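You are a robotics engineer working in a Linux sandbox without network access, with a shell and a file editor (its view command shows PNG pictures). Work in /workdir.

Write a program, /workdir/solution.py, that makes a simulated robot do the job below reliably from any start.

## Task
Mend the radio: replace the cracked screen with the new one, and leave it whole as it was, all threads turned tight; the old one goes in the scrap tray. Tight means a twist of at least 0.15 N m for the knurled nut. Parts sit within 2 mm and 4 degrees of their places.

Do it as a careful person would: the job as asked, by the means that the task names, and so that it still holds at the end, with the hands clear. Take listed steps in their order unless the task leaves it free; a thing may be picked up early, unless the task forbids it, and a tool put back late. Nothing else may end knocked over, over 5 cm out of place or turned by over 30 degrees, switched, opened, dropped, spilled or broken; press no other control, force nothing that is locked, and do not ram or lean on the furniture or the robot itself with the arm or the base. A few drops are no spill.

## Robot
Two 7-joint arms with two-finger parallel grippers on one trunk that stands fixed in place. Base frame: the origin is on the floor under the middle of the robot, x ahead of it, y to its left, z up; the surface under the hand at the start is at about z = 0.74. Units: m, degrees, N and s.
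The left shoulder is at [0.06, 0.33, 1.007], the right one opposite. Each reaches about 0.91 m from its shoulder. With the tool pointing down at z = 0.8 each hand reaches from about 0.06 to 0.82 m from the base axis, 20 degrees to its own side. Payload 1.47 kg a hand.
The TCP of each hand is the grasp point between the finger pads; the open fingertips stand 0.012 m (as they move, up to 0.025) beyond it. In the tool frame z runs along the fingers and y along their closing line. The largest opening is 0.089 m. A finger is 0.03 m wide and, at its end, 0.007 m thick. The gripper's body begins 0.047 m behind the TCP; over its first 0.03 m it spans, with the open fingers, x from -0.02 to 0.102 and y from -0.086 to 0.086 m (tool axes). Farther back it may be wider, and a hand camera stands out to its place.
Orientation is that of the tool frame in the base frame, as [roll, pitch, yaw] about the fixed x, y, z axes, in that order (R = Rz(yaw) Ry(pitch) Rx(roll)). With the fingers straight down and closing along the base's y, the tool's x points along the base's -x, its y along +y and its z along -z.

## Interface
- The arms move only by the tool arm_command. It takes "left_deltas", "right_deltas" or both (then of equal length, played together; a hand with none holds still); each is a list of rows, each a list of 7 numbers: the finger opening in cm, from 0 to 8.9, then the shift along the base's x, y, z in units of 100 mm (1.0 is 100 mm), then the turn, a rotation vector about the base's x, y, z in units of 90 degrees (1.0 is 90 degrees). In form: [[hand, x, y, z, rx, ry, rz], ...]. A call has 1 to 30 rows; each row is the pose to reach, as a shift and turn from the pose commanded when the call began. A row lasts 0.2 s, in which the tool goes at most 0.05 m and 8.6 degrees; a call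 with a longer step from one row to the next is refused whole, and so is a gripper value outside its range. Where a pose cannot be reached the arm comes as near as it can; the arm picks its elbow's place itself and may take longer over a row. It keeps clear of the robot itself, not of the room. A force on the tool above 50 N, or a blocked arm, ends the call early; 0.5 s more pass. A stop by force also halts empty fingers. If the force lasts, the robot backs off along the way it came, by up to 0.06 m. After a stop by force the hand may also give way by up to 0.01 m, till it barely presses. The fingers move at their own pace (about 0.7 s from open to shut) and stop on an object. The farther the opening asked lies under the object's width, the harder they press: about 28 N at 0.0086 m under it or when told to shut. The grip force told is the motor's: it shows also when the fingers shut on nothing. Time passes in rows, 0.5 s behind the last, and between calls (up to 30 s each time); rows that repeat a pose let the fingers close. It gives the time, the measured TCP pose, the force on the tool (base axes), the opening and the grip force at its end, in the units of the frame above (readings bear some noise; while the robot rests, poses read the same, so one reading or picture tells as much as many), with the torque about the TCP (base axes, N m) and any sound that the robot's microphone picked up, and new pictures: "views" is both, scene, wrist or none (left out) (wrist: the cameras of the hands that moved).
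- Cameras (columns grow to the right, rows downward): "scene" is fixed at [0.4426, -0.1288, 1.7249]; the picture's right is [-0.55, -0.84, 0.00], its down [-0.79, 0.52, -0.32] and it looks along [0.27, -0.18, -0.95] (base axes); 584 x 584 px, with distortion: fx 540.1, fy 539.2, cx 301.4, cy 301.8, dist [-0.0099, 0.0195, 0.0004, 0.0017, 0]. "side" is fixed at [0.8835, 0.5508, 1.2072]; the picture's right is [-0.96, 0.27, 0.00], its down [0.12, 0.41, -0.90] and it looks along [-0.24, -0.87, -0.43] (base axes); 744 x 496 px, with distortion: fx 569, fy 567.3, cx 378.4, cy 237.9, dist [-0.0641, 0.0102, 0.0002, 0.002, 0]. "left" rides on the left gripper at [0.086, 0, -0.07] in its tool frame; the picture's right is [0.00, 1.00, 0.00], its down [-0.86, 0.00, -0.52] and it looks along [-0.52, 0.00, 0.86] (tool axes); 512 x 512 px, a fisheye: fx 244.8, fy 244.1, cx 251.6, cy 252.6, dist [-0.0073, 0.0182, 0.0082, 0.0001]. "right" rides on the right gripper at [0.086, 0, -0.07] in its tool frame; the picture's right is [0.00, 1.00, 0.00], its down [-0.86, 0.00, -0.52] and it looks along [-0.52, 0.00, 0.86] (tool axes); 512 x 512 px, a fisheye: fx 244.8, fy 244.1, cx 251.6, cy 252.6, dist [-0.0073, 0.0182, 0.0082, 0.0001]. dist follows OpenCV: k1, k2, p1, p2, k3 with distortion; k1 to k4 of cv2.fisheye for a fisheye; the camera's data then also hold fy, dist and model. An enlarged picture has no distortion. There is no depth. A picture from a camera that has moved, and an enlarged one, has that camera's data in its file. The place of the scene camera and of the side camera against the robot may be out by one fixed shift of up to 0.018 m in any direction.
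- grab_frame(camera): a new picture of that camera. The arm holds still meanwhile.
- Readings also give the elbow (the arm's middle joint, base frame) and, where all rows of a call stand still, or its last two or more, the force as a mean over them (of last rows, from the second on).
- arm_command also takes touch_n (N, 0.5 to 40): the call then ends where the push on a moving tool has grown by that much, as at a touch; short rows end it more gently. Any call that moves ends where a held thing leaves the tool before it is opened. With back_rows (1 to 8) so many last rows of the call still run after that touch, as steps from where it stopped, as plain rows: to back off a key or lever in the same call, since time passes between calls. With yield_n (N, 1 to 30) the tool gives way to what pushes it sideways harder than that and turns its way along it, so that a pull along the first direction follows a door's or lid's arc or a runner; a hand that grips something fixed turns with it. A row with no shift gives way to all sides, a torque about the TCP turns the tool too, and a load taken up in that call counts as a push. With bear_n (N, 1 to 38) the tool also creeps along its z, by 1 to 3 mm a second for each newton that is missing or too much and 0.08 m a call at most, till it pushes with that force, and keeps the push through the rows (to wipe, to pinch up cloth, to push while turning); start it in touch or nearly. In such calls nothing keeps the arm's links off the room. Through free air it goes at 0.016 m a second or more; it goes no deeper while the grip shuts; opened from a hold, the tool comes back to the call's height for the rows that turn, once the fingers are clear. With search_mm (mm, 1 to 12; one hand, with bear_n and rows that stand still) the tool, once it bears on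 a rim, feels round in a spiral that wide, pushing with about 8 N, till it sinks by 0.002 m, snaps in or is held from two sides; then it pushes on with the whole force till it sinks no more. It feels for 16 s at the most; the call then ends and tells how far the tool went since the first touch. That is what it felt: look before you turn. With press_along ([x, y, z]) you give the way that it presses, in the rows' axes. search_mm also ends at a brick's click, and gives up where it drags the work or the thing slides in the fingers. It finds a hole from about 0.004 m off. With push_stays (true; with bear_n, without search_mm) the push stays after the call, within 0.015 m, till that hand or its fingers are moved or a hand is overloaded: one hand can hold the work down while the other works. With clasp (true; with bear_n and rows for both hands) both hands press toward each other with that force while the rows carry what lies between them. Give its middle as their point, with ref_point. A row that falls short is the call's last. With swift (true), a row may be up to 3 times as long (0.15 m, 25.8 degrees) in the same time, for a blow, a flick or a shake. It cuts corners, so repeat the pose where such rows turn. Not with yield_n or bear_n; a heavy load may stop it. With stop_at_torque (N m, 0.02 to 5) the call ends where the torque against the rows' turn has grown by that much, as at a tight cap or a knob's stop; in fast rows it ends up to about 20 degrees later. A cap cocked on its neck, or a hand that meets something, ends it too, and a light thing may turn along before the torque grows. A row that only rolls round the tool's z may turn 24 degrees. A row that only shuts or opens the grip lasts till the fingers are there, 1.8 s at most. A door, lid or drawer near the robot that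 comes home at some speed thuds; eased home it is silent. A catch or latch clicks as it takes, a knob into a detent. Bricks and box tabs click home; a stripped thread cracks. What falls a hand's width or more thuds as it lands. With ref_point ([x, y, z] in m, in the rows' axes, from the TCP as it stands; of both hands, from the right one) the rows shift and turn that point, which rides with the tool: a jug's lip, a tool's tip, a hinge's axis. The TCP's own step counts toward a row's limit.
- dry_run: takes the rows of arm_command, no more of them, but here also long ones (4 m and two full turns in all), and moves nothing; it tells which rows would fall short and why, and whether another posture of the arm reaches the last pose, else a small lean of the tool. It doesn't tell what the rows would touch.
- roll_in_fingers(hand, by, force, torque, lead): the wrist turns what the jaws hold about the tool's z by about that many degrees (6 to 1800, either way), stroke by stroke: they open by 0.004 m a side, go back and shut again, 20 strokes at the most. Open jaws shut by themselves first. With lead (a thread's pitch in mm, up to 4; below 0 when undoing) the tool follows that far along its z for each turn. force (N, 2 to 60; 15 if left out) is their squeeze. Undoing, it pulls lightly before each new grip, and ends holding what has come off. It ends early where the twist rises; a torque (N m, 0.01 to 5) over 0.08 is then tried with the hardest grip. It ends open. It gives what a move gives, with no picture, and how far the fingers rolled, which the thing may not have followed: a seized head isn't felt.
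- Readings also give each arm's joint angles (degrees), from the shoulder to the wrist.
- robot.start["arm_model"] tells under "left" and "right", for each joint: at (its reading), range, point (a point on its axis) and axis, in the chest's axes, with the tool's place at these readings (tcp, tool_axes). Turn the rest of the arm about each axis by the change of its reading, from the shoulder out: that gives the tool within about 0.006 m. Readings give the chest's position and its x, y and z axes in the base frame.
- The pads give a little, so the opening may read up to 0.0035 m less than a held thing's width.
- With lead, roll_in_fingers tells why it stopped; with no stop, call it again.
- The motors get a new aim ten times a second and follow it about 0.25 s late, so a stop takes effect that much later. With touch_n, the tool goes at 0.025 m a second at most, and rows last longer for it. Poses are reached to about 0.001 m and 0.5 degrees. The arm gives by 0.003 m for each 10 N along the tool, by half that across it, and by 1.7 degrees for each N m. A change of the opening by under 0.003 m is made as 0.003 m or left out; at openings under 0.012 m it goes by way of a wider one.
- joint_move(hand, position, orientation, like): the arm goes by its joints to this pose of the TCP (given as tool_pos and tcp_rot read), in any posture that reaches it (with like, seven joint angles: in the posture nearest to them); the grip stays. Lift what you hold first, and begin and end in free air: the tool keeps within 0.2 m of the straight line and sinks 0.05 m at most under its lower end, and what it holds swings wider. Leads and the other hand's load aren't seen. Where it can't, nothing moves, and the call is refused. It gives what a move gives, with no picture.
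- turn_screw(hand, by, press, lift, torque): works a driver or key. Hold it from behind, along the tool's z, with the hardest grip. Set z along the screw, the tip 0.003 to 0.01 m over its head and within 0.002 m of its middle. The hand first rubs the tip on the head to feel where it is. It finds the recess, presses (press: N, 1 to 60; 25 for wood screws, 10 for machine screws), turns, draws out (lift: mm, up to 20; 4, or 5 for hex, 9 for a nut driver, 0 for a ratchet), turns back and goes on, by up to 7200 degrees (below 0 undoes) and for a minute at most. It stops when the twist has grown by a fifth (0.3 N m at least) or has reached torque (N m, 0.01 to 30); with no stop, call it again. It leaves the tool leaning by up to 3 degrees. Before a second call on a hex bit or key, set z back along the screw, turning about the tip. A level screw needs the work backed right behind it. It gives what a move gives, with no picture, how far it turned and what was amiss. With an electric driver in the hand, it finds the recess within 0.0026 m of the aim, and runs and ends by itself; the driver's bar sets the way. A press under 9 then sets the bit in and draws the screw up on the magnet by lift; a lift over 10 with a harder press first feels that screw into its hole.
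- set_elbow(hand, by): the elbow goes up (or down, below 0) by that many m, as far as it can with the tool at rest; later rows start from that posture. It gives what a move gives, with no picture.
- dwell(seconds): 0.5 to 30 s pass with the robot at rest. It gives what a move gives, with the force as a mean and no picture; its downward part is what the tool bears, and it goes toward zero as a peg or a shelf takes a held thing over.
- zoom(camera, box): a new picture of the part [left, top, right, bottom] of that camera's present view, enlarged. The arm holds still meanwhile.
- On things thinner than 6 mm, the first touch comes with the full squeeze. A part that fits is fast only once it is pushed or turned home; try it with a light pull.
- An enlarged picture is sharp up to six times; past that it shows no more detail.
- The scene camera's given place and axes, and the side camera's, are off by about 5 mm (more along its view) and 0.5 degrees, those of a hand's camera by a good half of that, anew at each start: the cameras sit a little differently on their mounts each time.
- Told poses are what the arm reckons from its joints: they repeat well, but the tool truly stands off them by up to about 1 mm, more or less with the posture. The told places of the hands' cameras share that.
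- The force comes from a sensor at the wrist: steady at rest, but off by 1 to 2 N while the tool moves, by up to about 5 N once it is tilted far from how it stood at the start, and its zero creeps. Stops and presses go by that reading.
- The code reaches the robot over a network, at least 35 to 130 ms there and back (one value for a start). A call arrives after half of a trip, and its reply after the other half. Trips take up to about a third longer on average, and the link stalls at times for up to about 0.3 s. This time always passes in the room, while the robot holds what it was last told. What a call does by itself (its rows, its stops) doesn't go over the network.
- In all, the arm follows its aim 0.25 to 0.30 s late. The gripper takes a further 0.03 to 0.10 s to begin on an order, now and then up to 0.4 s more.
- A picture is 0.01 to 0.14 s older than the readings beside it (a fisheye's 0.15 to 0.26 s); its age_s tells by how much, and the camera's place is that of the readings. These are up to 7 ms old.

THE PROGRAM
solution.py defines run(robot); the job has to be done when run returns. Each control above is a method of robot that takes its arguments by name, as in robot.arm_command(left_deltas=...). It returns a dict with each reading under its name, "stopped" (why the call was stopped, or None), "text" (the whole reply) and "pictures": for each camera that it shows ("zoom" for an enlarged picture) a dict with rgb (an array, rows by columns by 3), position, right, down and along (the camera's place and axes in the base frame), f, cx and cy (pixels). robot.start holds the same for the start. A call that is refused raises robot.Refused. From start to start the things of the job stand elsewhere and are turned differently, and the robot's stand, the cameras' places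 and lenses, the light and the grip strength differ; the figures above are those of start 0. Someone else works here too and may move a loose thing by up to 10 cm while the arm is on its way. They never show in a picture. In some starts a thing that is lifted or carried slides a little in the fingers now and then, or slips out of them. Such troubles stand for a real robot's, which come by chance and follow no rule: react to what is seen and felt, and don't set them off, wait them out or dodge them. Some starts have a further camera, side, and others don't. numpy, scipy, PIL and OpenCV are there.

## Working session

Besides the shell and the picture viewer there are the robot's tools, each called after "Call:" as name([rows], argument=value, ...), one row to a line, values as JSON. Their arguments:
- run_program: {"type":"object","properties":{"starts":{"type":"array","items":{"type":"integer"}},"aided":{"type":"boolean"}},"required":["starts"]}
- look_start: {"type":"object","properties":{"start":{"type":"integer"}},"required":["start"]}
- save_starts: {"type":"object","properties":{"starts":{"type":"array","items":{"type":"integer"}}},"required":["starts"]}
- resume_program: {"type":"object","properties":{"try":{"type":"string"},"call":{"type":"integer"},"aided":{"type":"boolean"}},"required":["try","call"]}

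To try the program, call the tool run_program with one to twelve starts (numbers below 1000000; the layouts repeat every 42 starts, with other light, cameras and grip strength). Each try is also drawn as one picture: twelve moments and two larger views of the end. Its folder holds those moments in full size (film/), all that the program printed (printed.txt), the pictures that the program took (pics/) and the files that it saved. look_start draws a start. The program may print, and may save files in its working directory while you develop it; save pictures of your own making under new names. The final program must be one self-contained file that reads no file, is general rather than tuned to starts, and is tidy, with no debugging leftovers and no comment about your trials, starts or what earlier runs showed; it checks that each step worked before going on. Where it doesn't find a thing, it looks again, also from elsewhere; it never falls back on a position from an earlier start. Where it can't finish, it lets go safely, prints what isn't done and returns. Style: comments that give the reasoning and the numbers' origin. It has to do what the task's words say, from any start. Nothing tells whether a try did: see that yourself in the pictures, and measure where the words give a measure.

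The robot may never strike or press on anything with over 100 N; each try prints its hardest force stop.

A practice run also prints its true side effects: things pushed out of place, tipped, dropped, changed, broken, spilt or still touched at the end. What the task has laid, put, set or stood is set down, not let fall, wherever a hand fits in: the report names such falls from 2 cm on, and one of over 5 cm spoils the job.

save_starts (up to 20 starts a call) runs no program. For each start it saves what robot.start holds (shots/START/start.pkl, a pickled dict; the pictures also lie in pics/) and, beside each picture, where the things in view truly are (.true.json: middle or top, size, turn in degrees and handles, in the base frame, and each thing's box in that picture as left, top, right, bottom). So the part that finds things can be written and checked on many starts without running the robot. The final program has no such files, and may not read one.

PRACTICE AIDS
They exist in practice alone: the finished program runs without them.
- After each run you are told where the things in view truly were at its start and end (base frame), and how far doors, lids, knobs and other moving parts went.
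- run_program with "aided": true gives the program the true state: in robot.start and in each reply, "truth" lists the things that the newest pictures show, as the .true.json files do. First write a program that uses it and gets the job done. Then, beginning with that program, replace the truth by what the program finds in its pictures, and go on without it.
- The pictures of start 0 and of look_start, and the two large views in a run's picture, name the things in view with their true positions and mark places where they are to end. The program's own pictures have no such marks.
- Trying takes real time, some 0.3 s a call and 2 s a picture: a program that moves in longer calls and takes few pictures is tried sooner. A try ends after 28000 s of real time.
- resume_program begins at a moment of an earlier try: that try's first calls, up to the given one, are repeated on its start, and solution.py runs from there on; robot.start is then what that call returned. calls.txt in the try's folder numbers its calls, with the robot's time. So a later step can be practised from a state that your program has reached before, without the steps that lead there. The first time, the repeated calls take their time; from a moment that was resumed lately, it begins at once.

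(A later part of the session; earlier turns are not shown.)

```bash
cd /workdir && sed -n 325,425p runs/020_start37/printed.txt | sed -E 's/ +/ /g; s/\[ /[/g; s/the commanded pose is now the measured one//' | cut -c1-250
```

```text
 [498.3 #294] r set_fingers 1 [3.5 0. 0. 0. 0. 0. 0. ] -> [532.7 -236.9 809.5] [-179.6, -0.3, -2.4] F [-0.1, 0.2, -0.1] Mz 0.01 w 0.0353 j 17.8 3.7 | 
done: fit the face plate
 [499.5 #295] r move 3 [3.5 0. 0. 34.4 0. 0. 0. ] -> [532.4 -237. 843.9] [-179.6, -0.4, -2.4] F [-0.5, 0.3, -0.1] Mz 0.0 w 0.0353 j 13.3 6.4 | 
 [501.3 #296] r move 6 [3.5 -17.86 -2.35 78. -0.43 0.37 13.68] -> [515.4 -239.4 921.8] [-179.8, 0.0, 11.4] F [-0.5, 0.4, -0.1] Mz 0.0 w 0.0353 j 2.2 -1.4 | 
 [501.3 #297] fit PLATE recognise (529.4 -236.7 766.3 | 0.0 0.0 -92.6) d (0.4 -0.3 0.3 | 0.0 0.0 -0.1) q 1.00 pic 297
 [503.9 #298] r move 9 [3.5 -127.5 145.87 -77.94 -0.06 -0.02 24.52] -> [387.5 -94.2 843.8] [-179.9, 0.3, 35.8] F [0.0, 0.6, -0.2] Mz 0.01 w 0.0353 j -1.0 0.2 | 
 [503.9 #299] fit NUT recognise (421.2 -69.9 739.8 | 0.0 0.0 6.8) d (1.2 -0.1 -0.2 | 0.0 0.0 0.0) q 1.00 pic 299
 [505.6 #300] r move 5 [4. 33.61 23.72 0.06 0.03 -0.09 0.97] -> [421.3 -69.7 843.6] [179.8, -0.1, 36.6] F [-0.4, 0.4, -0.1] Mz 0.0 w 0.0403 j 6.0 -2.2 | 
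 [509.4 #301] r move 16 [4. -0.04 -0.07 -75.88 0.03 0.06 0.06] {'touch_n': 5} -> [420.6 -69.8 767.9] [179.8, -0.1, 36.6] F [0.1, 0.5, 0.2] Mz 0.01 w 0.0403 j 16.7 -6.6 | 
 [510.6 #302] r set_fingers 1 [0. 0. 0. 0. 0. 0. 0.] -> [421.5 -70.4 767.9] [179.8, -0.1, 36.6] F [-0.1, 0.2, -0.1] Mz 0.0 w 0.0245 j 16.7 -6.7 | 
 [511.7 #303] r move 2 [0. 0. 0. 0. 0. 0. 0.] -> [421.5 -70.4 768. ] [179.8, -0.1, 36.6] F [0.0, 0.2, 0.0] Mz 0.0 w 0.024 j 16.7 -6.7 | 
 [511.7 #304] fit NUT take_hold (419.9 -71.8 740.0 | 0.0 0.0 6.8) d (-1.5 -1.7 0.0 | 0.0 0.0 0.0) q 1.00 pic 304
 [511.7 #304] fit NUT take_hold (420.5 -71.5 740.5 | -0.8 -0.5 6.8) d (0.6 0.2 0.5 | -0.8 -0.5 0.0) q 1.00 pic 304
 [514.4 #305] r move 10 [0. 0. 0. 76. 0. 0. 0.] -> [420.8 -70.4 844.4] [179.8, -0.1, 36.6] F [-0.2, 0.3, -0.3] Mz 0.0 w 0.024 j 5.9 -2.4 | 
 [516.6 #306] r move 8 [0. 62.81 -99.25 0. -0. -0. -16.11] -> [483.9 -168.9 844.2] [179.8, -0.2, 20.8] F [0.2, 0.2, -0.4] Mz 0.0 w 0.024 j 7.7 -3.0 | 
 [516.6 #307] fit PLATE check_radio (529.1 -236.5 766.0 | 0.0 0.0 -92.6) d (-0.2 -0.3 0.0 | 0.0 0.0 -0.0) q 1.00 pic 307
 [518.8 #308] r roll 7 [0. 0. 0. 0. -0.2 0.09 148.91] -> [483.7 -168.6 843.8] [-180.0, 0.1, 169.7] F [-0.2, 0.0, -0.5] Mz 0.0 w 0.024 j 7.3 -149.9 | 
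 [520.5 #309] r move 4 [0. -4.09 -0.85 -0.06 0.03 0.08 0. ] -> [479.9 -169.6 843.6] [180.0, 0.1, 169.5] F [0.0, 0.2, -0.1] Mz 0.01 w 0.024 j 6.6 -149.5 | 
 [520.5 #310] fit NUT check_hold (481.4 -169.7 816.2 | -0.9 -0.1 139.7) d (0.0 0.0 0.1 | -0.2 0.1 -0.0) q 1.00 pic 310
 [520.5 #310] hold left nut True (-2.1 0.1 28.0 | -179.9 -0.2 29.8) -> (-2.1 0.1 27.9 | 179.9 -0.3 29.8)
 [522.2 #311] r move 5 [0. 0.05 -0.14 -20.97 0. 0. 0. ] {'touch_n': 4} -> [479.9 -170.3 823.4] [180.0, 0.1, 169.5] F [-0.5, 0.2, -0.2] Mz 0.0 w 0.024 j 9.3 -151.0 | 
 [523.6 #312] r move 7 [0. 0. 0. -13. 0. 0. 0.] {'touch_n': 3} -> [479.8 -170. 819. ] [180.0, 0.1, 169.5] F [-0.2, 0.4, 0.4] Mz 0.0 w 0.024 j 9.8 -151.2 | stopped in row 4 (right hand): TOUCH
 [524.8 #313] r move 5 [0. 0. 0. -9.09 0. 0. 0. ] {'touch_n': 3} -> [480. -170. 819.] [180.0, 0.1, 169.5] F [-0.2, 0.2, 0.1] Mz 0.01 w 0.024 j 9.9 -151.2 | stopped in row 3 (right hand): TOUCH
 [525.6 #314] r move 1 [0. 0. 0. -1. 0. 0. 0.] -> [480.2 -169.9 819. ] [180.0, 0.2, 169.5] F [-0.6, -0.1, 2.3] Mz 0.01 w 0.024 j 9.9 -151.2 | 
 [528.9 #315] r roll 13 [0. 0. 0. 0. 0.15 -0.03 -300. ] -> [480.2 -169.8 818.7] [-179.9, 0.2, -130.6] F [-0.9, 0.8, 2.8] Mz 0.01 w 0.024 j 15.1 138.0 | 
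 [530.1 #316] r move 3 [0. 0. 0. 3. 0. 0. 0.] -> [480.4 -169.9 820.5] [-179.9, 0.2, -130.5] F [-0.1, 0.4, -0.5] Mz 0.01 w 0.024 j 14.7 138.3 | 
 [531.3 #317] r move 3 [0. 0. 0. 3. 0. 0. 0.] -> [479.9 -170. 823.5] [-179.9, 0.2, -130.5] F [-0.4, 0.4, -0.3] Mz 0.0 w 0.024 j 14.1 138.8 | 
start the left nut: the left nut did not catch its thread
 [531.3 #317] spot left nut (705.0 -145.0 740.0 | 0.0 0.0 0.0)
 [532.3 #318] r move 2 [0. 0. 0. 20. 0. 0. 0.] -> [479.7 -170.1 843.6] [-179.9, -0.1, -130.4] F [-0.1, 0.3, -0.7] Mz 0.0 w 0.024 j 10.9 142.2 | 
 [535.5 #319] r move 13 [0. 223.88 23.4 0. -0.13 0.27 -0.1 ] -> [704.2 -146.4 844.1] [-179.8, -0.1, -130.4] F [-0.2, 0.4, -0.3] Mz 0.0 w 0.024 j 53.0 132.2 | 
 [535.5 #320] fit NUT check_hold (705.0 -145.4 816.9 | -0.2 -0.2 -160.2) d (0.0 0.1 0.2 | 0.4 -0.0 -0.0) q 1.00 pic 320
 [535.5 #320] hold left nut True (-2.1 0.1 27.9 | 179.9 -0.3 29.8) -> (-2.0 0.0 27.7 | -179.7 -0.2 29.8)
 [537.1 #321] r move 4 [0. -0.07 -0.16 -0.03 0.4 0.2 -0.03] -> [703.7 -146.6 844. ] [179.7, -0.2, -130.4] F [-0.1, 0.3, -0.4] Mz 0.0 w 0.024 j 53.1 132.1 | 
 [540.3 #322] r move 13 [0. 0.05 -0.03 -64.26 0.06 -0.01 -0.03] {'touch_n': 4} -> [703.5 -146.8 779.3] [179.6, -0.2, -130.5] F [-0.3, 0.4, -0.4] Mz 0.01 w 0.024 j 58.3 130.3 | 
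 [542.8 #323] r move 11 [0. 0. 0. -20. 0. -0. -0.] {'touch_n': 2.5} -> [703.5 -147. 766.6] [179.6, -0.2, -130.4] F [-0.4, 0.3, 0.4] Mz 0.01 w 0.024 j 59.4 130.2 | stopped in row 9 (right hand): TOUCH
 [544.0 #324] r move 4 [0. 0. 0. -6.86 0. -0. -0. ] {'touch_n': 2.5} -> [703.5 -147. 766.6] [179.6, -0.2, -130.4] F [-0.4, 0.2, 0.1] Mz 0.01 w 0.024 j 59.4 130.2 | stopped in row 3 (right hand): TOUCH
 [545.0 #325] r set_fingers 1 [4. 0. 0. 0. 0. 0. 0.] -> [703.5 -147. 766.5] [179.6, -0.2, -130.5] F [-0.4, 0.2, -0.1] Mz 0.01 w 0.0401 j 59.4 130.2 | 
 [546.5 #326] r move 4 [4. 0. 0. 77.4 0. 0. 0. ] -> [703.8 -147. 843.8] [179.7, -0.1, -130.5] F [-0.2, 0.4, 0.0] Mz 0.0 w 0.0401 j 53.4 131.9 | 
 [551.4 #327] r move 21 [4. -189.51 -92.74 78. 0.32 -0.44 141.78] -> [514.2 -239.2 921.9] [179.8, 0.2, 11.4] F [-0.5, 0.3, -0.2] Mz 0.0 w 0.0401 j 2.0 -0.6 | 
 [551.4 #328] fit PLATE recognise (529.3 -236.6 766.1 | 0.0 0.0 -92.6) d (0.1 0.3 0.1 | 0.0 0.0 0.0) q 1.00 pic 328
 [553.8 #329] r move 8 [4. 152.25 83.33 -77.97 0.07 -0.04 4.69] -> [666.3 -155.7 843.4] [-179.9, -0.1, 15.9] F [-0.2, 0.2, 0.0] Mz 0.0 w 0.0401 j 40.1 -8.7 | 
 [553.8 #330] fit NUT recognise (703.3 -147.0 740.0 | 0.0 0.0 -160.3) d (2.2 1.3 -0.0 | 0.0 0.0 -0.0) q 1.00 pic 330
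 [555.3 #331] r move 4 [4. 36.86 8.95 0.18 -0.04 0.02 3.72] -> [703.3 -147.5 843.9] [180.0, 0.1, 19.7] F [-0.7, 0.1, -0.3] Mz 0.0 w 0.0401 j 48.7 -11.3 | 
 [559.1 #332] r move 16 [4. 0.01 0.16 -75.97 0.01 -0.03 -0. ] {'touch_n': 5} -> [703.7 -147.4 768.3] [180.0, 0.0, 19.6] F [-0.4, 0.2, 0.2] Mz 0.01 w 0.0401 j 54.5 -11.9 | 
 [560.1 #333] r set_fingers 1 [0. 0. 0. 0. 0. 0. 0.] -> [703.3 -146.9 767.8] [-179.9, 0.1, 19.7] F [-0.5, 0.1, -0.2] Mz 0.0 w 0.0247 j 54.5 -11.9 | 
 [561.2 #334] r move 2 [0. 0. 0. 0. 0. 0. 0.] -> [703.3 -146.9 767.9] [180.0, 0.1, 19.7] F [-0.3, 0.0, -0.2] Mz 0.0 w 0.0247 j 54.5 -11.9 | 
 [561.2 #335] fit NUT take_hold (701.8 -147.3 740.0 | 0.0 0.0 -160.3) d (1.5 -0.2 0.0 | 0.0 0.0 -0.0) q 1.00 pic 335
 [561.2 #335] fit NUT take_hold (701.8 -147.1 740.0 | -2.3 -0.2 -160.3) d (-0.1 -0.2 0.0 | -2.3 -0.2 0.0) q 1.00 pic 335
 [563.9 #336] r move 10 [0. 0. 0. 76. 0. 0. 0.] -> [703.4 -147.4 844.3] [180.0, 0.1, 19.6] F [-0.1, 0.2, -0.6] Mz -0.01 w 0.0247 j 48.5 -10.8 | 
 [567.0 #337] r move 12 [0. -219.68 -23.04 0. -0. 0. 1. ] -> [483.7 -169.4 843.9] [179.8, 0.0, 20.6] F [-0.3, 0.4, -0.3] Mz 0.0 w 0.0247 j 7.8 -2.8 | 
 [567.0 #338] fit PLATE check_radio (529.4 -236.7 766.0 | 0.0 0.0 -92.6) d (0.1 0.1 0.0 | 0.0 0.0 0.0) q 1.00 pic 338
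 [569.2 #339] r roll 7 [0. 0. 0. 0. -0.06 0.15 149.13] -> [483.7 -169.6 844.1] [-179.9, 0.1, 169.5] F [-0.3, 0.1, -0.7] Mz 0.0 w 0.0247 j 7.2 -149.6 | 
 [570.6 #340] r move 4 [0. -2.85 -0.3 0.03 0.06 0.02 0. ] -> [480.8 -170.1 843.9] [-179.9, 0.1, 169.6] F [0.0, 0.2, -0.1] Mz -0.01 w 0.0247 j 6.7 -149.6 | 
 [570.6 #341] fit NUT check_hold (482.4 -170.6 815.6 | -1.4 -0.3 -10.4) d (0.2 0.2 -0.4 | 1.0 -0.1 -0.0) q 1.00 pic 341
 [570.6 #341] hold left nut True (-1.5 -0.1 27.9 | 180.0 -0.1 -180.0) -> (-1.7 0.1 28.3 | -179.0 0.0 180.0)
 [572.6 #342] r move 5 [0. -0.22 -0.13 -20.66 0. 0. 0. ] {'touch_n': 4} -> [480. -170.7 823.1] [-179.9, 0.1, 169.5] F [-0.6, 0.2, -0.6] Mz 0.0 w 0.0247 j 9.3 -150.9 | 
 [574.0 #343] r move 7 [0. 0. 0. -13. 0. 0. 0.] {'touch_n': 3} -> [480.5 -170.2 819.7] [-179.9, 0.1, 169.5] F [-0.2, 0.3, -0.1] Mz 0.0 w 0.0245 j 9.8 -151.0 | stopped in row 4 (right hand): TOUCH
 [575.0 #344] r move 5 [0. 0. 0. -9.39 0. 0. 0. ] {'touch_n': 3} -> [480.6 -170.1 819.7] [-179.9, 0.1, 169.5] F [-0.4, 0.2, -0.2] Mz 0.0 w 0.0245 j 9.8 -151.0 | stopped in row 2 (right hand): TOUCH
 [575.9 #345] r move 1 [0. 0. 0. -1. 0. 0. 0.] -> [480.9 -170. 819.6] [180.0, 0.2, 169.5] F [-0.7, 0.0, 1.6] Mz 0.0 w 0.0245 j 9.8 -151.0 | 
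 [579.1 #346] r roll 13 [0. 0. 0. 0. 0.13 -0.18 -300. ] -> [481. -169.9 819.2] [-180.0, -0.1, -130.3] F [1.2, 2.1, 1.7] Mz 0.0 w 0.0245 j 14.5 139.1 | 
 [580.3 #347] r move 3 [0. 0. 0. 3. 0. 0. 0.] -> [480.6 -170.9 821.3] [-180.0, -0.1, -130.3] F [-0.4, 0.2, -0.2] Mz -0.01 w 0.0245 j 14.0 139.3 | 
 [581.5 #348] r move 3 [0. 0. 0. 3. 0. 0. 0.] -> [481. -170.7 824.4] [-180.0, -0.1, -130.3] F [-0.2, 0.1, -0.4] Mz -0.01 w 0.0245 j 13.5 139.7 | 
start the left nut: the left nut did not catch its thread
 [581.5 #348] spot left nut (705.0 -140.0 740.0 | 0.0 0.0 0.0)
 [582.5 #349] r move 2 [0. 0. 0. 19.62 0. 0. 0. ] -> [480.3 -171. 843.7] [-180.0, -0.1, -130.3] F [-0.3, 0.3, -0.5] Mz 0.0 w 0.0245 j 10.3 142.6 | 
 [585.5 #350] r move 12 [0. 222.98 29.28 -0. -0.65 -0.74 -0.04] -> [703.4 -141.4 844.2] [-179.2, 0.1, -130.3] F [-0.1, 0.3, -0.4] Mz -0.01 w 0.0245 j 52.3 133.2 | 
 [585.5 #351] fit NUT check_hold (704.7 -140.7 816.1 | -1.9 0.0 49.7) d (-0.2 0.1 0.2 | 0.2 0.3 0.0) q 1.00 pic 351
 [585.5 #351] hold left nut True (-1.7 0.1 28.3 | -179.0 0.0 180.0) -> (-1.4 0.1 28.1 | -178.8 -0.3 -180.0)
 [587.1 #352] r move 4 [0. 0.09 0.19 -0.18 0.09 -0.37 0.01] -> [703.7 -140.6 844.3] [-178.7, 0.1, -130.3] F [-0.2, 0.2, -0.1] Mz 0.0 w 0.0245 j 52.2 133.4 | 
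 [590.3 #353] r move 13 [0. -0.03 -0.09 -64.06 0.07 -0.02 0. ] {'touch_n': 4} -> [703.6 -140.8 779.3] [-178.7, 0.1, -130.3] F [0.1, 0.1, -0.2] Mz 0.0 w 0.0245 j 57.5 131.6 | 
 [592.6 #354] r move 11 [0. 0. 0. -20. -0. 0. 0.] {'touch_n': 2.5} -> [703.6 -141. 767.6] [-178.7, 0.1, -130.3] F [-0.2, 0.2, 0.0] Mz 0.0 w 0.0245 j 58.5 131.5 | stopped in row 9 (right hand): TOUCH
 [593.8 #355] r move 4 [0. 0. 0. -7.5 -0. 0. 0. ] {'touch_n': 2.5} -> [703.6 -141. 767.6] [-178.7, 0.1, -130.3] F [-0.3, 0.3, 0.1] Mz 0.0 w 0.0245 j 58.5 131.5 | stopped in row 2 (right hand): TOUCH
 [594.8 #356] r set_fingers 1 [4. 0. 0. 0. 0. 0. 0.] -> [703.5 -140.9 767.6] [-178.7, 0.1, -130.3] F [-0.4, 0.4, -0.2] Mz -0.01 w 0.0403 j 58.5 131.5 | 
 [596.2 #357] r move 4 [4. 0. 0. 76.4 0. 0. 0. ] -> [703.5 -141.2 843.8] [-178.7, 0.1, -130.4] F [0.4, 0.4, -0.3] Mz 0.0 w 0.0403 j 52.4 133.1 | 
 [601.0 #358] r move 21 [4. -188.97 -98.7 78. -1.15 1.13 141.53] -> [514.7 -239.4 921.4] [179.9, -0.1, 11.2] F [-0.1, 0.2, -0.2] Mz 0.0 w 0.0403 j 1.8 -0.5 | 
 [601.0 #359] fit PLATE recognise (529.3 -236.8 766.1 | 0.0 0.0 -92.6) d (0.1 -0.0 0.1 | 0.0 0.0 -0.0) q 1.00 pic 359
 [603.4 #360] r move 8 [4. 151.97 88.24 -77.82 0.02 0.04 5.18] -> [666.6 -151. 843.9] [-180.0, -0.2, 16.5] F [0.2, -0.1, -0.2] Mz 0.0 w 0.0403 j 40.0 -7.9 | 
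 [603.4 #361] fit NUT recognise (703.7 -141.5 739.8 | 0.0 0.0 49.7) d (-2.0 0.0 -0.2 | 0.0 0.0 -0.0) q 1.00 pic 361
 [605.0 #362] r move 4 [4. 37.05 9.72 0.03 -0.02 0.06 3.27] -> [703.8 -141.7 844. ] [179.9, -0.1, 19.6] F [0.4, 0.3, -0.1] Mz 0.0 w 0.0403 j 48.7 -10.0 | 
 [608.8 #363] r move 16 [4. -0.04 0.06 -76. 0.02 0.04 0.03] {'touch_n': 5} -> [703.5 -141.6 768.2] [179.9, -0.1, 19.6] F [-0.1, 0.0, -0.2] Mz 0.01 w 0.0403 j 54.4 -10.5 | 
 [609.8 #364] r set_fingers 1 [0. 0. 0. 0. 0. 0. 0.] -> [703.5 -141.6 768.4] [179.9, -0.1, 19.6] F [-0.3, 0.0, -0.1] Mz 0.0 w 0.0247 j 54.3 -10.5 | 
 [610.8 #365] r move 2 [0. 0. 0. 0. 0. 0. 0.] -> [703.5 -141.6 768.4] [179.9, -0.1, 19.6] F [-0.3, 0.1, -0.1] Mz 0.0 w 0.0247 j 54.3 -10.5 | 
 [610.8 #366] fit NUT take_hold (703.5 -141.7 740.0 | 0.0 0.0 49.7) d (-0.3 0.0 0.0 | 0.0 0.0 -0.0) q 1.00 pic 366
 [610.8 #366] fit NUT take_hold (702.7 -142.0 739.3 | 0.0 0.1 49.7) d (-0.7 0.4 -0.7 | 0.0 0.1 0.0) q 1.00 pic 366
 [613.6 #367] r move 10 [0. 0. 0. 76.4 0. 0. 0. ] -> [703.6 -142. 844.1] [179.9, -0.1, 19.6] F [0.0, 0.1, -0.5] Mz 0.0 w 0.0247 j 48.8 -10.4 | 
 [616.6 #368] r move 12 [0. -221.34 -29.05 0. -0. -0. 0.98] -> [482.4 -171. 844.3] [-179.9, 0.4, 20.5] F [0.0, 0.4, -0.5] Mz 0.0 w 0.0247 j 7.6 -2.9 | 
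 [616.6 #369] fit PLATE check_radio (529.4 -236.9 766.0 | 0.0 0.0 -92.6) d (0.1 0.1 0.0 | 0.0 0.0 -0.0) q 1.00 pic 369
 [618.8 #370] r roll 7 [0. 0. 0. 0. 0.32 0.04 149.02] -> [482.1 -170.1 844.2] [-179.8, -0.2, 169.9] F [0.2, 0.1, -0.3] Mz -0.01 w 0.0247 j 7.0 -149.8 | 
 [620.2 #371] r move 4 [0. -0.08 -0.02 0.03 0.01 -0.12 -0. ] -> [482.1 -170.3 844.2] [-179.8, -0.2, 169.7] F [0.2, -0.1, -0.3] Mz -0.01 w 0.0247 j 7.0 -149.6 | 
 [620.2 #372] fit NUT check_hold (483.1 -170.6 814.9 | 0.3 0.1 -160.2) d (-0.2 0.1 -0.2 | 0.1 0.3 0.0) q 1.00 pic 372
 [620.2 #372] hold left nut True (-0.1 0.0 28.4 | -179.9 -0.0 -30.1) -> (-0.3 0.0 28.6 | -179.8 -0.3 -30.1)
 [622.0 #373] r move 5 [0. -0.19 -0.06 -20.77 0. 0. 0. ] {'touch_n': 4} -> [482.2 -170.8 823.7] [179.8, 0.0, 169.7] F [0.1, 0.4, -0.3] Mz 0.0 w 0.0247 j 9.5 -151.3 | 
 [623.7 #374] r move 7 [0. 0. 0. -13. 0. 0. 0.] {'touch_n': 3} -> [482.2 -170.6 815.9] [179.9, 0.0, 169.7] F [-0.1, 0.9, 0.6] Mz 0.02 w 0.0247 j 10.5 -151.5 | stopped in row 6 (right hand): TOUCH
 [624.8 #375] r move 3 [0. 0. 0. -5.33 0. 0. 0. ] {'touch_n': 3} -> [482.1 -170.6 815.9] [179.9, 0.0, 169.7] F [-0.1, 0.6, 0.4] Mz 0.01 w 0.0247 j 10.5 -151.5 | stopped in row 3 (right hand): TOUCH
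 [625.6 #376] r move 1 [0. 0. 0. -1. 0. 0. 0.] -> [482.2 -170.6 815.8] [179.9, 0.0, 169.7] F [-1.0, 0.4, 2.8] Mz 0.01 w 0.0247 j 10.5 -151.5 | 
 [629.0 #377] r roll 13 [0. 0. 0. 0. -0.37 -0.25 -300. ] -> [482. -170.1 814.9] [179.7, 0.2, -130.6] F [-3.7, 1.6, 1.0] Mz 0.01 w 0.0247 j 15.3 137.9 | 
 [630.2 #378] r move 3 [0. 0. 0. 3. 0. 0. 0.] -> [482.5 -170.7 816.4] [179.5, 0.2, -130.4] F [-1.1, 1.7, -4.8] Mz -0.02 w 0.0247 j 15.1 137.6 | 
 [631.0 #379] r move 1 [0. 0. 0. -3. 0. 0. 0.] -> [482.3 -170.1 814.7] [179.9, 0.2, -130.3] F [-0.5, 2.6, -2.9] Mz 0.01 w 0.0247 j 15.3 137.8 | 
 [632.0 #380] r set_fingers 1 [4. 0. 0. 0. 0. 0. 0.] -> [482.7 -170.7 815.1] [-180.0, 0.0, -130.3] F [-0.1, 0.3, 0.0] Mz 0.0 w 0.0401 j 15.3 138.1 | 
done: start the left nut
```

```bash
cd /workdir && cat mont.py; python mont.py 3 512 runs/020_start37/f0304.jpg runs/020_start37/f0335.jpg runs/020_start37/f0366.jpg runs/020_start37/f0310.jpg runs/020_start37/f0341.jpg runs/020_start37/f0372.jpg
```

```text
import sys,cv2,numpy as np,glob
def mont(files,out='v/m.png',cols=3,size=512):
    ims=[]
    for f in files:
        i=cv2.imread(f)
        k=size/max(i.shape[:2]); i=cv2.resize(i,None,fx=k,fy=k,interpolation=cv2.INTER_AREA if k<1 else cv2.INTER_CUBIC)
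        i=cv2.copyMakeBorder(i,0,size-i.shape[0],0,size-i.shape[1],0)
        cv2.putText(i,f.split('/')[-1][:-4],(5,20),0,.6,(0,255,255),2); ims.append(i)
    while len(ims)%cols: ims.append(ims[0]*0)
    cv2.imwrite(out,np.vstack([np.hstack(ims[j:j+cols]) for j in range(0,len(ims),cols)]))
if __name__=='__main__':
    mont(sys.argv[3:],cols=int(sys.argv[1]),size=int(sys.argv[2]))
```

View /workdir/v/m.png

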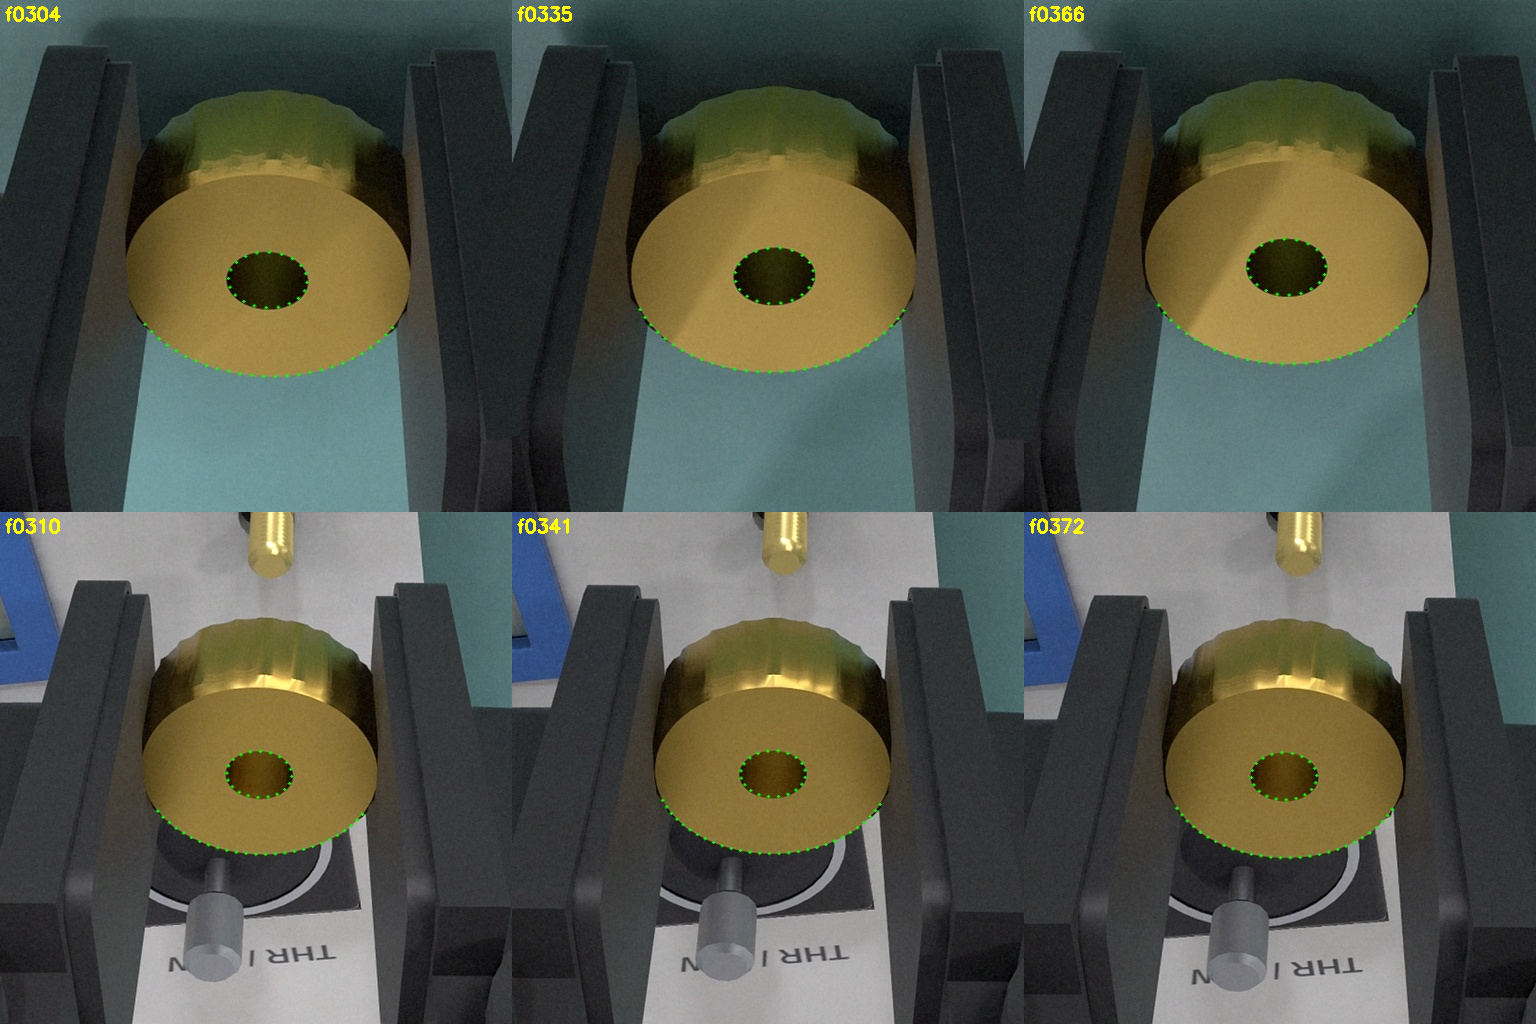

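```bash
cd /workdir && sed -n 466,590p runs/020_start37/printed.txt | grep -v "set_fingers\|spot" | sed -E 's/ +/ /g; s/\[ /[/g; s/the commanded pose is now the measured one//; s/\(right hand\)//' | cut -c1-215 | awk 'NR<=28 || (NR>=44 && NR<=112)'
```

```text
done: tighten the left nut
 [717.3 #422] r move 2 [4. 0. 0. 28.6 0. 0. 0. ] -> [481.2 -171.6 843.8] [-179.8, 0.3, 45.8] F [-0.9, 0.0, -0.6] Mz -0.02 w 0.0403 j 8.9 -31.4 | 
 [719.5 #423] r move 8 [4. 33.08 -68.89 78. -0.07 -0.19 -34.29] -> [514.5 -240.8 922. ] [180.0, 0.0, 11.7] F [-0.5, -0.1, 0.1] Mz 0.0 w 0.0403 j 2.3 -2.2 | 
 [719.5 #424] fit PLATE recognise (528.4 -237.6 766.0 | 0.0 0.0 -91.9) d (0.5 -0.5 -0.0 | 0.0 0.0 0.4) q 1.00 pic 424
 [722.1 #425] r move 9 [4. -138.62 -147.56 -78. -0. -0. -21.73] -> [375.8 -387.9 844. ] [-179.9, 0.0, -10.0] F [-0.5, 0.2, -0.2] Mz 0.0 w 0.0403 j -25.0 20.2 | 
 [722.1 #426] fit NUT recognise (416.8 -395.3 740.0 | 0.0 0.0 -7.7) d (1.8 -0.0 -0.0 | 0.0 0.0 -0.0) q 1.00 pic 426
 [723.9 #427] r move 5 [4. 41.07 -7.43 0. -0.03 0. 2.56] -> [416.5 -395.5 843.7] [179.9, -0.2, -7.8] F [-0.5, 0.1, -0.3] Mz -0.01 w 0.0403 j -15.7 12.7 | 
 [727.7 #428] r move 16 [4. 0.08 0.07 -75.91 0.04 0.06 0.03] {'touch_n': 5} -> [416.4 -396. 768.5] [179.9, -0.1, -7.8] F [-0.4, 0.2, -0.1] Mz -0.01 w 0.0403 j 9.6 -16.6 | 
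 [729.7 #430] r move 2 [0. 0. 0. 0. 0. 0. 0.] -> [416.4 -395.7 768.5] [-180.0, 0.1, -7.8] F [0.1, 0.2, -0.1] Mz 0.0 w 0.0235 j 9.6 -16.9 | 
 [729.7 #431] fit NUT take_hold (414.0 -395.3 740.0 | 0.0 0.0 -7.7) d (-2.8 -0.4 0.0 | 0.0 0.0 -0.0) q 1.00 pic 431
 [729.7 #431] fit NUT take_hold (414.8 -395.4 740.6 | 0.7 -0.4 -7.7) d (0.8 0.0 0.6 | 0.7 -0.4 -0.0) q 1.00 pic 431
 [732.5 #432] r move 10 [0. 0. 0. 76.5 0. 0. 0. ] -> [416.6 -395.7 844.9] [-180.0, 0.0, -7.8] F [-0.5, 0.6, -0.4] Mz 0.0 w 0.0235 j -17.4 14.4 | 
 [734.7 #433] r move 8 [0. 61.95 94.96 0. 0. 0. 11.83] -> [478.9 -300.4 844.2] [-180.0, 0.2, 4.0] F [-0.2, 0.1, -0.2] Mz 0.0 w 0.0235 j 3.6 -3.6 | 
 [734.7 #434] fit PLATE check_radio (528.2 -237.7 766.0 | 0.0 0.0 -91.8) d (0.2 -0.2 0.0 | 0.0 0.0 0.1) q 0.84 pic 434
 [736.9 #435] r roll 7 [0. 0. 0. 0. 0.15 0.01 148.26] -> [478.6 -300.3 844.4] [179.9, 0.0, 152.2] F [-0.6, 0.2, -0.4] Mz 0.01 w 0.0235 j 2.2 -150.0 | 
 [738.3 #436] r move 4 [0. -4.64 1.35 0.09 0. -0.06 -0. ] -> [474.3 -299.1 845.3] [180.0, 0.0, 152.6] F [-0.4, 0.1, -0.4] Mz -0.01 w 0.0235 j 1.0 -149.1 | 
 [738.3 #437] fit NUT check_hold (475.6 -299.9 817.5 | 0.8 -0.5 152.7) d (0.1 0.0 0.1 | 0.1 0.0 0.0) q 1.00 pic 437
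 [738.3 #437] hold right nut True (-2.4 -0.1 28.5 | 180.0 0.1 -0.1) -> (-2.4 -0.1 28.4 | -179.9 0.1 -0.1)
 [740.0 #438] r move 5 [0. -0.03 0.01 -21.31 0. 0. 0. ] {'touch_n': 4} -> [474.2 -299. 823.4] [180.0, 0.0, 152.6] F [-0.5, 0.1, 0.2] Mz 0.0 w 0.0235 j 5.2 -153.0 | 
 [741.5 #439] r move 7 [0. 0. 0. -13. 0. 0. 0.] {'touch_n': 3} -> [474.4 -299.1 819.2] [180.0, 0.0, 152.6] F [-0.3, 0.4, 0.1] Mz 0.01 w 0.0235 j 6.1 -153.8 | stopped in row 4 : TOUCH
 [742.6 #440] r move 5 [0. 0. 0. -8.77 0. 0. 0. ] {'touch_n': 3} -> [474.5 -299. 819.2] [180.0, 0.0, 152.6] F [-0.2, 0.5, 0.2] Mz 0.0 w 0.0235 j 6.1 -153.8 | stopped in row 2 : TOUCH
 [743.4 #441] r move 1 [0. 0. 0. -1. 0. 0. 0.] -> [474.7 -299. 819.2] [180.0, 0.0, 152.6] F [-1.1, 0.3, 3.0] Mz -0.01 w 0.0235 j 6.2 -153.9 | 
 [746.6 #442] r roll 13 [0. 0. 0. 0. 0. 0. -300.] -> [473.8 -298.9 818.7] [-179.8, 0.3, -147.6] F [-0.7, 0.4, 1.9] Mz 0.0 w 0.0235 j 37.5 115.5 | 
 [747.9 #443] r move 3 [0. 0. 0. 3. 0. 0. 0.] -> [474.3 -298.6 821.3] [-179.8, 0.2, -147.4] F [-0.4, 0.3, -0.4] Mz 0.0 w 0.0235 j 37.5 115.7 | 
 [749.1 #444] r move 3 [0. 0. 0. 3. 0. 0. 0.] -> [474.2 -298.6 824.1] [-179.9, 0.2, -147.4] F [-0.3, 0.0, -0.5] Mz 0.0 w 0.0235 j 37.4 115.9 | 
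start the right nut: the right nut did not catch its thread
 [750.1 #445] r move 2 [0. 0. 0. 20.23 0. 0. 0. ] -> [474. -298.9 844.1] [-179.8, 0.2, -147.4] F [-0.8, 0.6, -0.9] Mz 0.0 w 0.0235 j 37.1 117.1 | 
 [752.3 #446] r move 8 [0. -76.19 -92.28 -0. 0.12 -0.03 0.17] -> [397.8 -391.2 844.6] [-179.8, 0.2, -147.4] F [-0.3, 0.3, -0.3] Mz -0.01 w 0.0235 j 37.3 102.5 | 
 [779.2 #463] fit NUT take_hold (396.4 -391.4 740.0 | 0.0 0.0 -147.3) d (1.2 -0.6 0.0 | 0.0 0.0 -0.0) q 1.00 pic 463
 [779.2 #463] fit NUT take_hold (396.3 -391.5 739.9 | 1.0 -0.5 -147.3) d (0.2 -0.0 -0.1 | 1.0 -0.5 -0.0) q 1.00 pic 463
 [782.0 #464] r move 10 [0. 0. 0. 76.4 0. 0. 0. ] -> [397.7 -391.1 844.6] [-179.9, 0.0, 2.9] F [-0.7, -0.1, -0.5] Mz -0.01 w 0.0245 j 21.5 -33.0 | 
 [784.2 #465] r move 8 [0. 80.12 91.57 0. 0. -0. 1.44] -> [478. -300.3 844.5] [-179.9, 0.1, 3.9] F [-0.5, 0.3, -0.5] Mz -0.01 w 0.0245 j -8.2 9.1 | 
 [784.2 #466] fit PLATE check_radio (528.0 -237.7 766.0 | 0.0 0.0 -91.9) d (0.2 -0.1 0.0 | 0.0 0.0 0.0) q 0.91 pic 466
 [786.5 #467] r roll 7 [0. 0. 0. 0. 0.09 -0.08 162.07] -> [478.5 -299.3 845. ] [-179.8, -0.2, 166.1] F [-0.4, 0.1, 0.1] Mz -0.01 w 0.0245 j -45.5 -122.9 | 
 [787.9 #468] r move 4 [0. -3.79 0.08 -0.03 -0.03 -0.03 0. ] -> [474.8 -299.5 844.9] [-180.0, -0.1, 166.1] F [-0.3, 0.0, -0.3] Mz -0.01 w 0.0245 j -45.5 -122.7 | 
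 [787.9 #469] fit NUT check_hold (476.8 -299.8 816.4 | 1.0 -0.6 15.9) d (0.1 -0.0 0.0 | -0.1 0.0 -0.0) q 1.00 pic 469
 [787.9 #469] hold right nut True (-1.8 0.1 28.4 | -180.0 0.1 150.2) -> (-1.9 0.1 28.4 | 180.0 0.1 150.2)
 [789.6 #470] r move 5 [0. -0.27 -0.07 -21.15 0. 0. 0. ] {'touch_n': 4} -> [473.9 -299.8 823.3] [-180.0, -0.1, 166.1] F [-0.7, 0.0, -0.2] Mz 0.0 w 0.0245 j -45.8 -121.6 | 
 [791.0 #471] r move 7 [0. 0. 0. -13. 0. 0. 0.] {'touch_n': 3} -> [474.2 -299.7 819.6] [-180.0, -0.1, 166.1] F [-0.4, 0.1, 0.5] Mz 0.0 w 0.0245 j -45.8 -121.4 | stopped in row 4 : TOUCH
 [792.1 #472] r move 5 [0. 0. 0. -9.21 0. 0. 0. ] {'touch_n': 3} -> [474.2 -299.8 819.6] [-180.0, -0.1, 166.1] F [-0.4, 0.0, 0.4] Mz 0.0 w 0.0245 j -45.8 -121.4 | stopped in row 2 : TOUCH
 [792.9 #473] r move 1 [0. 0. 0. -1. 0. 0. 0.] -> [474.3 -299.7 819.6] [-180.0, -0.1, 166.1] F [-1.2, -0.2, 2.8] Mz 0.0 w 0.0245 j -45.8 -121.3 | 
 [796.3 #474] r roll 13 [0. 0. 0. 0. -0.15 0.04 -300. ] -> [474.1 -299.6 819.2] [-179.8, -0.2, -134.0] F [-1.3, 0.2, 3.4] Mz -0.02 w 0.024 j -6.6 144.9 | 
 [797.5 #475] r move 3 [0. 0. 0. 3. 0. 0. 0.] -> [474. -299.7 821.3] [-179.9, -0.3, -133.7] F [-0.1, 0.3, -0.4] Mz 0.0 w 0.024 j -6.2 144.3 | 
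 [798.8 #476] r move 3 [0. 0. 0. 3. 0. 0. 0.] -> [473.9 -299.7 824.6] [-179.9, -0.3, -133.7] F [-0.2, -0.1, -0.4] Mz 0.0 w 0.024 j -5.5 143.6 | 
start the right nut: the right nut did not catch its thread
 [799.8 #477] r move 2 [0. 0. 0. 19.79 0. 0. 0. ] -> [474. -299.3 844.2] [-179.9, -0.3, -133.7] F [-0.3, -0.2, -0.2] Mz 0.0 w 0.024 j -1.4 139.6 | 
 [802.0 #478] r move 8 [0. -75.23 -91.64 0. -0.13 0.03 0.18] -> [398.6 -391.1 844.5] [-179.9, -0.3, -133.7] F [-0.3, 0.0, -0.2] Mz 0.0 w 0.024 j 16.0 111.8 | 
 [802.0 #479] fit NUT check_hold (400.0 -389.5 816.0 | 0.8 -0.2 76.1) d (0.2 -0.2 0.0 | -0.3 0.1 -0.0) q 1.00 pic 479
 [802.0 #479] hold right nut True (-1.9 0.1 28.4 | 180.0 0.1 150.2) -> (-2.1 0.1 28.4 | 179.7 0.0 150.2)
 [803.5 #480] r move 4 [0. -0.01 -0.28 -0.06 0.2 0.22 0. ] -> [398.7 -391. 844.4] [179.6, -0.3, -133.7] F [-0.1, 0.4, -0.3] Mz 0.0 w 0.024 j 15.6 111.8 | 
 [806.8 #481] r move 13 [0. 0.01 -0.18 -64.01 -0.01 -0.06 0. ] {'touch_n': 4} -> [398.9 -391.4 780.2] [179.6, -0.3, -133.7] F [-0.7, 0.1, -0.1] Mz 0.0 w 0.024 j 0.9 122.5 | 
 [809.2 #482] r move 11 [0. 0. 0. -20. -0. -0. 0.] {'touch_n': 2.5} -> [398.9 -391.6 766.8] [179.6, -0.3, -133.8] F [-0.5, -0.1, -0.3] Mz 0.0 w 0.024 j -3.3 127.9 | stopped in row 9 : TOUCH
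 [810.3 #483] r move 4 [0. 0. 0. -6.44 -0. -0. 0. ] {'touch_n': 2.5} -> [399.1 -391.6 766.8] [179.6, -0.3, -133.7] F [-0.6, 0.2, 0.2] Mz 0.0 w 0.024 j -3.3 128.0 | stopped in row 2 : TOUCH
 [812.7 #485] r move 4 [4. 0. 0. 77.2 0. 0. 0. ] -> [398.3 -391.3 844.4] [179.7, -0.3, -133.7] F [-0.3, -0.3, -0.4] Mz 0.01 w 0.0401 j 16.9 109.8 | 
 [817.7 #486] r move 22 [4. 114.51 150.94 78. 0.37 -0.15 144.85] -> [513. -240.2 922.3] [179.8, 0.0, 11.1] F [-0.6, -0.3, 0.0] Mz 0.01 w 0.0401 j -2.2 2.0 | 
 [817.7 #487] fit PLATE recognise (528.0 -237.4 765.3 | 0.0 0.0 -91.9) d (-0.4 0.1 -0.7 | 0.0 0.0 0.0) q 1.00 pic 487
 [820.3 #488] r move 9 [4. -152.57 -142.53 -78.09 0.06 0. -21.14] -> [360.8 -383.2 844.2] [-180.0, -0.1, -9.6] F [-0.3, 0.1, -0.1] Mz 0.0 w 0.0401 j 24.8 -16.7 | 
 [820.3 #489] fit NUT recognise (399.3 -391.5 739.4 | 0.0 0.0 76.1) d (-1.7 0.4 -0.6 | 0.0 0.0 0.0) q 1.00 pic 489
 [821.8 #490] r move 4 [4. 38.59 -8.44 -0.06 0.01 0.03 -4.01] -> [399.4 -391.6 843.9] [-179.9, -0.1, -13.8] F [-0.6, -0.2, 0.1] Mz 0.0 w 0.0401 j 16.0 -9.0 | 
 [825.6 #491] r move 16 [4. -0.04 0.02 -75.97 -0.02 0.04 -0.03] {'touch_n': 5} -> [399.3 -391.8 767.7] [-179.9, -0.1, -13.8] F [-0.6, 0.1, -0.6] Mz 0.01 w 0.0401 j -2.7 7.0 | 
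 [827.7 #493] r move 2 [0. 0. 0. 0. 0. 0. 0.] -> [399.3 -391.8 767.8] [-179.9, -0.2, -13.8] F [-0.7, 0.0, -0.6] Mz 0.01 w 0.0247 j -2.7 7.0 | 
 [827.7 #494] fit NUT take_hold (398.7 -391.8 740.0 | 0.0 0.0 76.1) d (-0.4 0.5 0.0 | 0.0 0.0 0.0) q 1.00 pic 494
 [827.7 #494] fit NUT take_hold (397.5 -391.2 738.9 | 0.2 -1.1 76.1) d (0.3 1.2 -1.1 | 0.2 -1.1 -0.0) q 1.00 pic 494
 [830.4 #495] r move 10 [0. 0. 0. 76. 0. 0. 0.] -> [399.3 -391.3 844.2] [-179.8, 0.1, -13.8] F [-0.1, 0.0, -0.3] Mz 0.0 w 0.0247 j 16.1 -9.4 | 
 [832.7 #496] r move 8 [0. 77.48 91.86 0. -0. 0. 18.06] -> [476.7 -300.1 843.5] [-179.9, -0.1, 4.1] F [-1.0, -0.4, -0.5] Mz 0.0 w 0.0247 j -2.3 2.1 | 
 [832.7 #497] fit PLATE check_radio (527.7 -237.9 766.0 | 0.0 0.0 -91.8) d (0.5 -0.4 0.0 | 0.0 0.0 0.1) q 0.52 pic 497
start the right nut: the radio is not where it was
 [835.1 #498] r move 8 [0. -76.14 -89.97 0.15 0.08 -0.16 -0.04] -> [400.9 -389.3 843.6] [-179.9, -0.1, 4.0] F [-0.2, -0.3, -0.5] Mz 0.0 w 0.0247 j 16.0 -27.0 | 
 [835.1 #499] fit NUT check_hold (398.9 -389.3 814.6 | 0.3 -1.0 93.9) d (-0.0 0.1 -0.1 | 0.0 0.1 0.0) q 1.00 pic 499
 [835.1 #499] hold right nut True (-0.7 0.2 27.8 | -179.8 -0.1 -89.9) -> (-0.8 0.2 27.9 | -179.8 -0.2 -89.9)
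 [836.6 #500] r move 4 [0. 0.02 -0.16 0.12 0.08 -0.03 0.03] -> [400.2 -390.3 843.7] [-179.9, -0.1, 4.0] F [-0.5, 0.0, -0.5] Mz 0.0 w 0.0247 j 16.1 -27.2 | 
 [839.8 #501] r move 13 [0. 0.15 0.15 -64.01 0.03 -0.03 0.03] {'touch_n': 4} -> [400.3 -389.8 779.9] [-179.8, -0.1, 4.1] F [-0.7, 0.0, -0.7] Mz 0.01 w 0.0247 j 0.9 -15.6 | 
 [842.2 #502] r move 11 [0. 0. 0. -20. 0. -0. -0.] {'touch_n': 2.5} -> [400.7 -390.2 767.4] [-179.9, -0.1, 4.1] F [-0.3, 0.0, -0.2] Mz 0.0 w 0.0247 j -3.3 -9.8 | stopped in row 9 : TOUCH
 [843.2 #503] r move 4 [0. 0. 0. -7.5 0. -0. -0. ] {'touch_n': 2.5} -> [400.7 -390.1 767.3] [-179.9, -0.1, 4.1] F [-0.3, 0.1, 0.5] Mz 0.01 w 0.0247 j -3.3 -9.8 | stopped in row 2 : TOUCH
 [845.7 #505] r move 4 [4. 0. 0. 76.7 0. 0. 0. ] -> [400.3 -389.3 844.1] [-179.9, -0.2, 4.0] F [-0.5, 0.1, -0.5] Mz 0.01 w 0.0401 j 18.0 -29.8 | 
 [848.1 #506] r move 9 [4. 112.63 149.49 78. -0.21 0.18 7.09] -> [513.8 -240.8 921.9] [179.9, -0.2, 11.1] F [-0.6, 0.0, -0.3] Mz 0.0 w 0.0401 j -4.1 3.7 | 
 [848.1 #507] fit PLATE recognise (528.0 -237.7 765.4 | 0.0 0.0 -91.8) d (0.3 -0.0 -0.6 | 0.0 0.0 0.0) q 1.00 pic 507
 [850.7 #508] r move 9 [4. -152.86 -142.6 -77.97 0.03 0.06 -21.17] -> [359.8 -382.9 843.8] [-180.0, 0.1, -10.0] F [-0.7, -0.3, -0.4] Mz 0.01 w 0.0401 j 28.1 -21.5 | 
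 [850.7 #509] fit NUT recognise (399.8 -390.3 739.8 | 0.0 0.0 94.0) d (-0.3 0.2 -0.2 | 0.0 0.0 0.0) q 1.00 pic 509
 [852.5 #510] r move 5 [4. 39.44 -7.33 0.06 -0. -0.03 14.01] -> [399.8 -390.4 844.2] [-179.9, 0.2, 4.1] F [-0.8, 0.3, -0.6] Mz 0.0 w 0.0401 j 17.9 -29.7 | 
 [856.3 #511] r move 16 [4. 0. 0.02 -76.06 -0.03 -0.06 -0.03] {'touch_n': 5} -> [399.1 -390.3 767.9] [-179.9, 0.2, 4.1] F [-0.5, 0.3, -0.4] Mz 0.01 w 0.0401 j -3.5 -9.1 | 
 [858.3 #513] r move 2 [0. 0. 0. 0. 0. 0. 0.] -> [399.3 -390.2 767.9] [-179.9, 0.1, 4.1] F [-0.5, 0.1, -0.1] Mz 0.0 w 0.0252 j -3.5 -9.1 | 
 [858.3 #514] fit NUT take_hold (399.6 -389.9 740.0 | 0.0 0.0 94.0) d (0.4 0.1 0.0 | 0.0 0.0 0.0) q 1.00 pic 514
 [858.3 #514] fit NUT take_hold (398.5 -390.4 738.8 | 0.2 1.8 94.0) d (-0.4 1.2 -1.2 | 0.2 1.8 0.0) q 1.00 pic 514
 [861.1 #515] r move 10 [0. 0. 0. 76. 0. 0. 0.] -> [400.4 -389.8 844.6] [-179.9, 0.1, 4.1] F [-0.4, -0.1, -0.7] Mz -0.01 w 0.0252 j 18.2 -30.0 | 
 [863.3 #516] r move 8 [0. 75.81 90. 0. -0. -0. 0.11] -> [475.9 -300.2 843.8] [-179.9, 0.1, 4.1] F [-0.1, 0.0, -0.5] Mz 0.0 w 0.0252 j -4.1 4.2 | 
 [863.3 #517] fit PLATE check_radio (528.1 -237.7 766.0 | 0.0 0.0 -91.9) d (0.0 0.1 0.0 | 0.0 0.0 -0.1) q 0.74 pic 517
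 [865.5 #518] r roll 7 [0. 0. 0. 0. 0.09 -0.08 156.74] -> [475.9 -299.8 844. ] [179.8, -0.1, 160.8] F [-0.1, -0.3, -0.7] Mz 0.0 w 0.0252 j -22.0 -133.9 | 
 [866.9 #519] r move 4 [0. 0.81 0.23 0.06 -0.03 -0.03 0. ] -> [475.8 -299.8 843.9] [179.8, -0.1, 160.8] F [-0.4, 0.3, -0.7] Mz 0.01 w 0.0252 j -22.0 -133.9 | 
 [866.9 #520] fit NUT check_hold (476.7 -299.8 814.8 | 0.0 2.1 -109.3) d (0.0 0.1 -0.1 | 0.1 -0.0 -0.0) q 1.00 pic 520
 [866.9 #520] hold right nut True (0.4 -0.2 27.9 | 179.9 -0.1 -89.9) -> (0.3 -0.2 28.0 | 180.0 -0.1 -89.9)
 [868.6 #521] r move 5 [0. 0.11 -0.07 -20.99 0. 0. 0. ] {'touch_n': 4} -> [476.6 -300.2 823.3] [179.8, -0.1, 160.8] F [-0.4, -0.3, -0.5] Mz 0.01 w 0.0252 j -23.0 -132.2 | 
 [870.4 #522] r move 7 [0. 0. 0. -13. 0. 0. 0.] {'touch_n': 3} -> [476.8 -299.7 815.2] [179.9, 0.0, 160.8] F [0.1, -0.3, 0.1] Mz 0.01 w 0.0247 j -23.6 -131.1 | stopped in row 6 : TOUCH
 [871.4 #523] r move 3 [0. 0. 0. -5.22 0. 0. 0. ] {'touch_n': 3} -> [476.8 -299.7 815.2] [-180.0, 0.0, 160.8] F [0.3, 0.2, -0.3] Mz 0.0 w 0.0247 j -23.6 -131.0 | stopped in row 2 : TOUCH
 [872.2 #524] r move 1 [0. 0. 0. -1. 0. 0. 0.] -> [476.8 -299.7 815.2] [179.9, 0.0, 160.8] F [0.6, 2.2, 1.8] Mz -0.02 w 0.0247 j -23.6 -131.0 | 
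 [875.4 #525] r roll 13 [0. 0. 0. 0. -0.05 0.35 -300. ] -> [476.5 -299.3 814.2] [-179.9, 0.3, -139.2] F [-0.8, 4.0, -0.7] Mz 0.01 w 0.0247 j -6.4 148.1 | 
 [876.6 #526] r move 3 [0. 0. 0. 3. 0. 0. 0.] -> [475.7 -300.6 815.6] [-179.9, 0.1, -138.9] F [0.1, 0.7, -5.2] Mz -0.03 w 0.0247 j -6.0 147.8 | 
```

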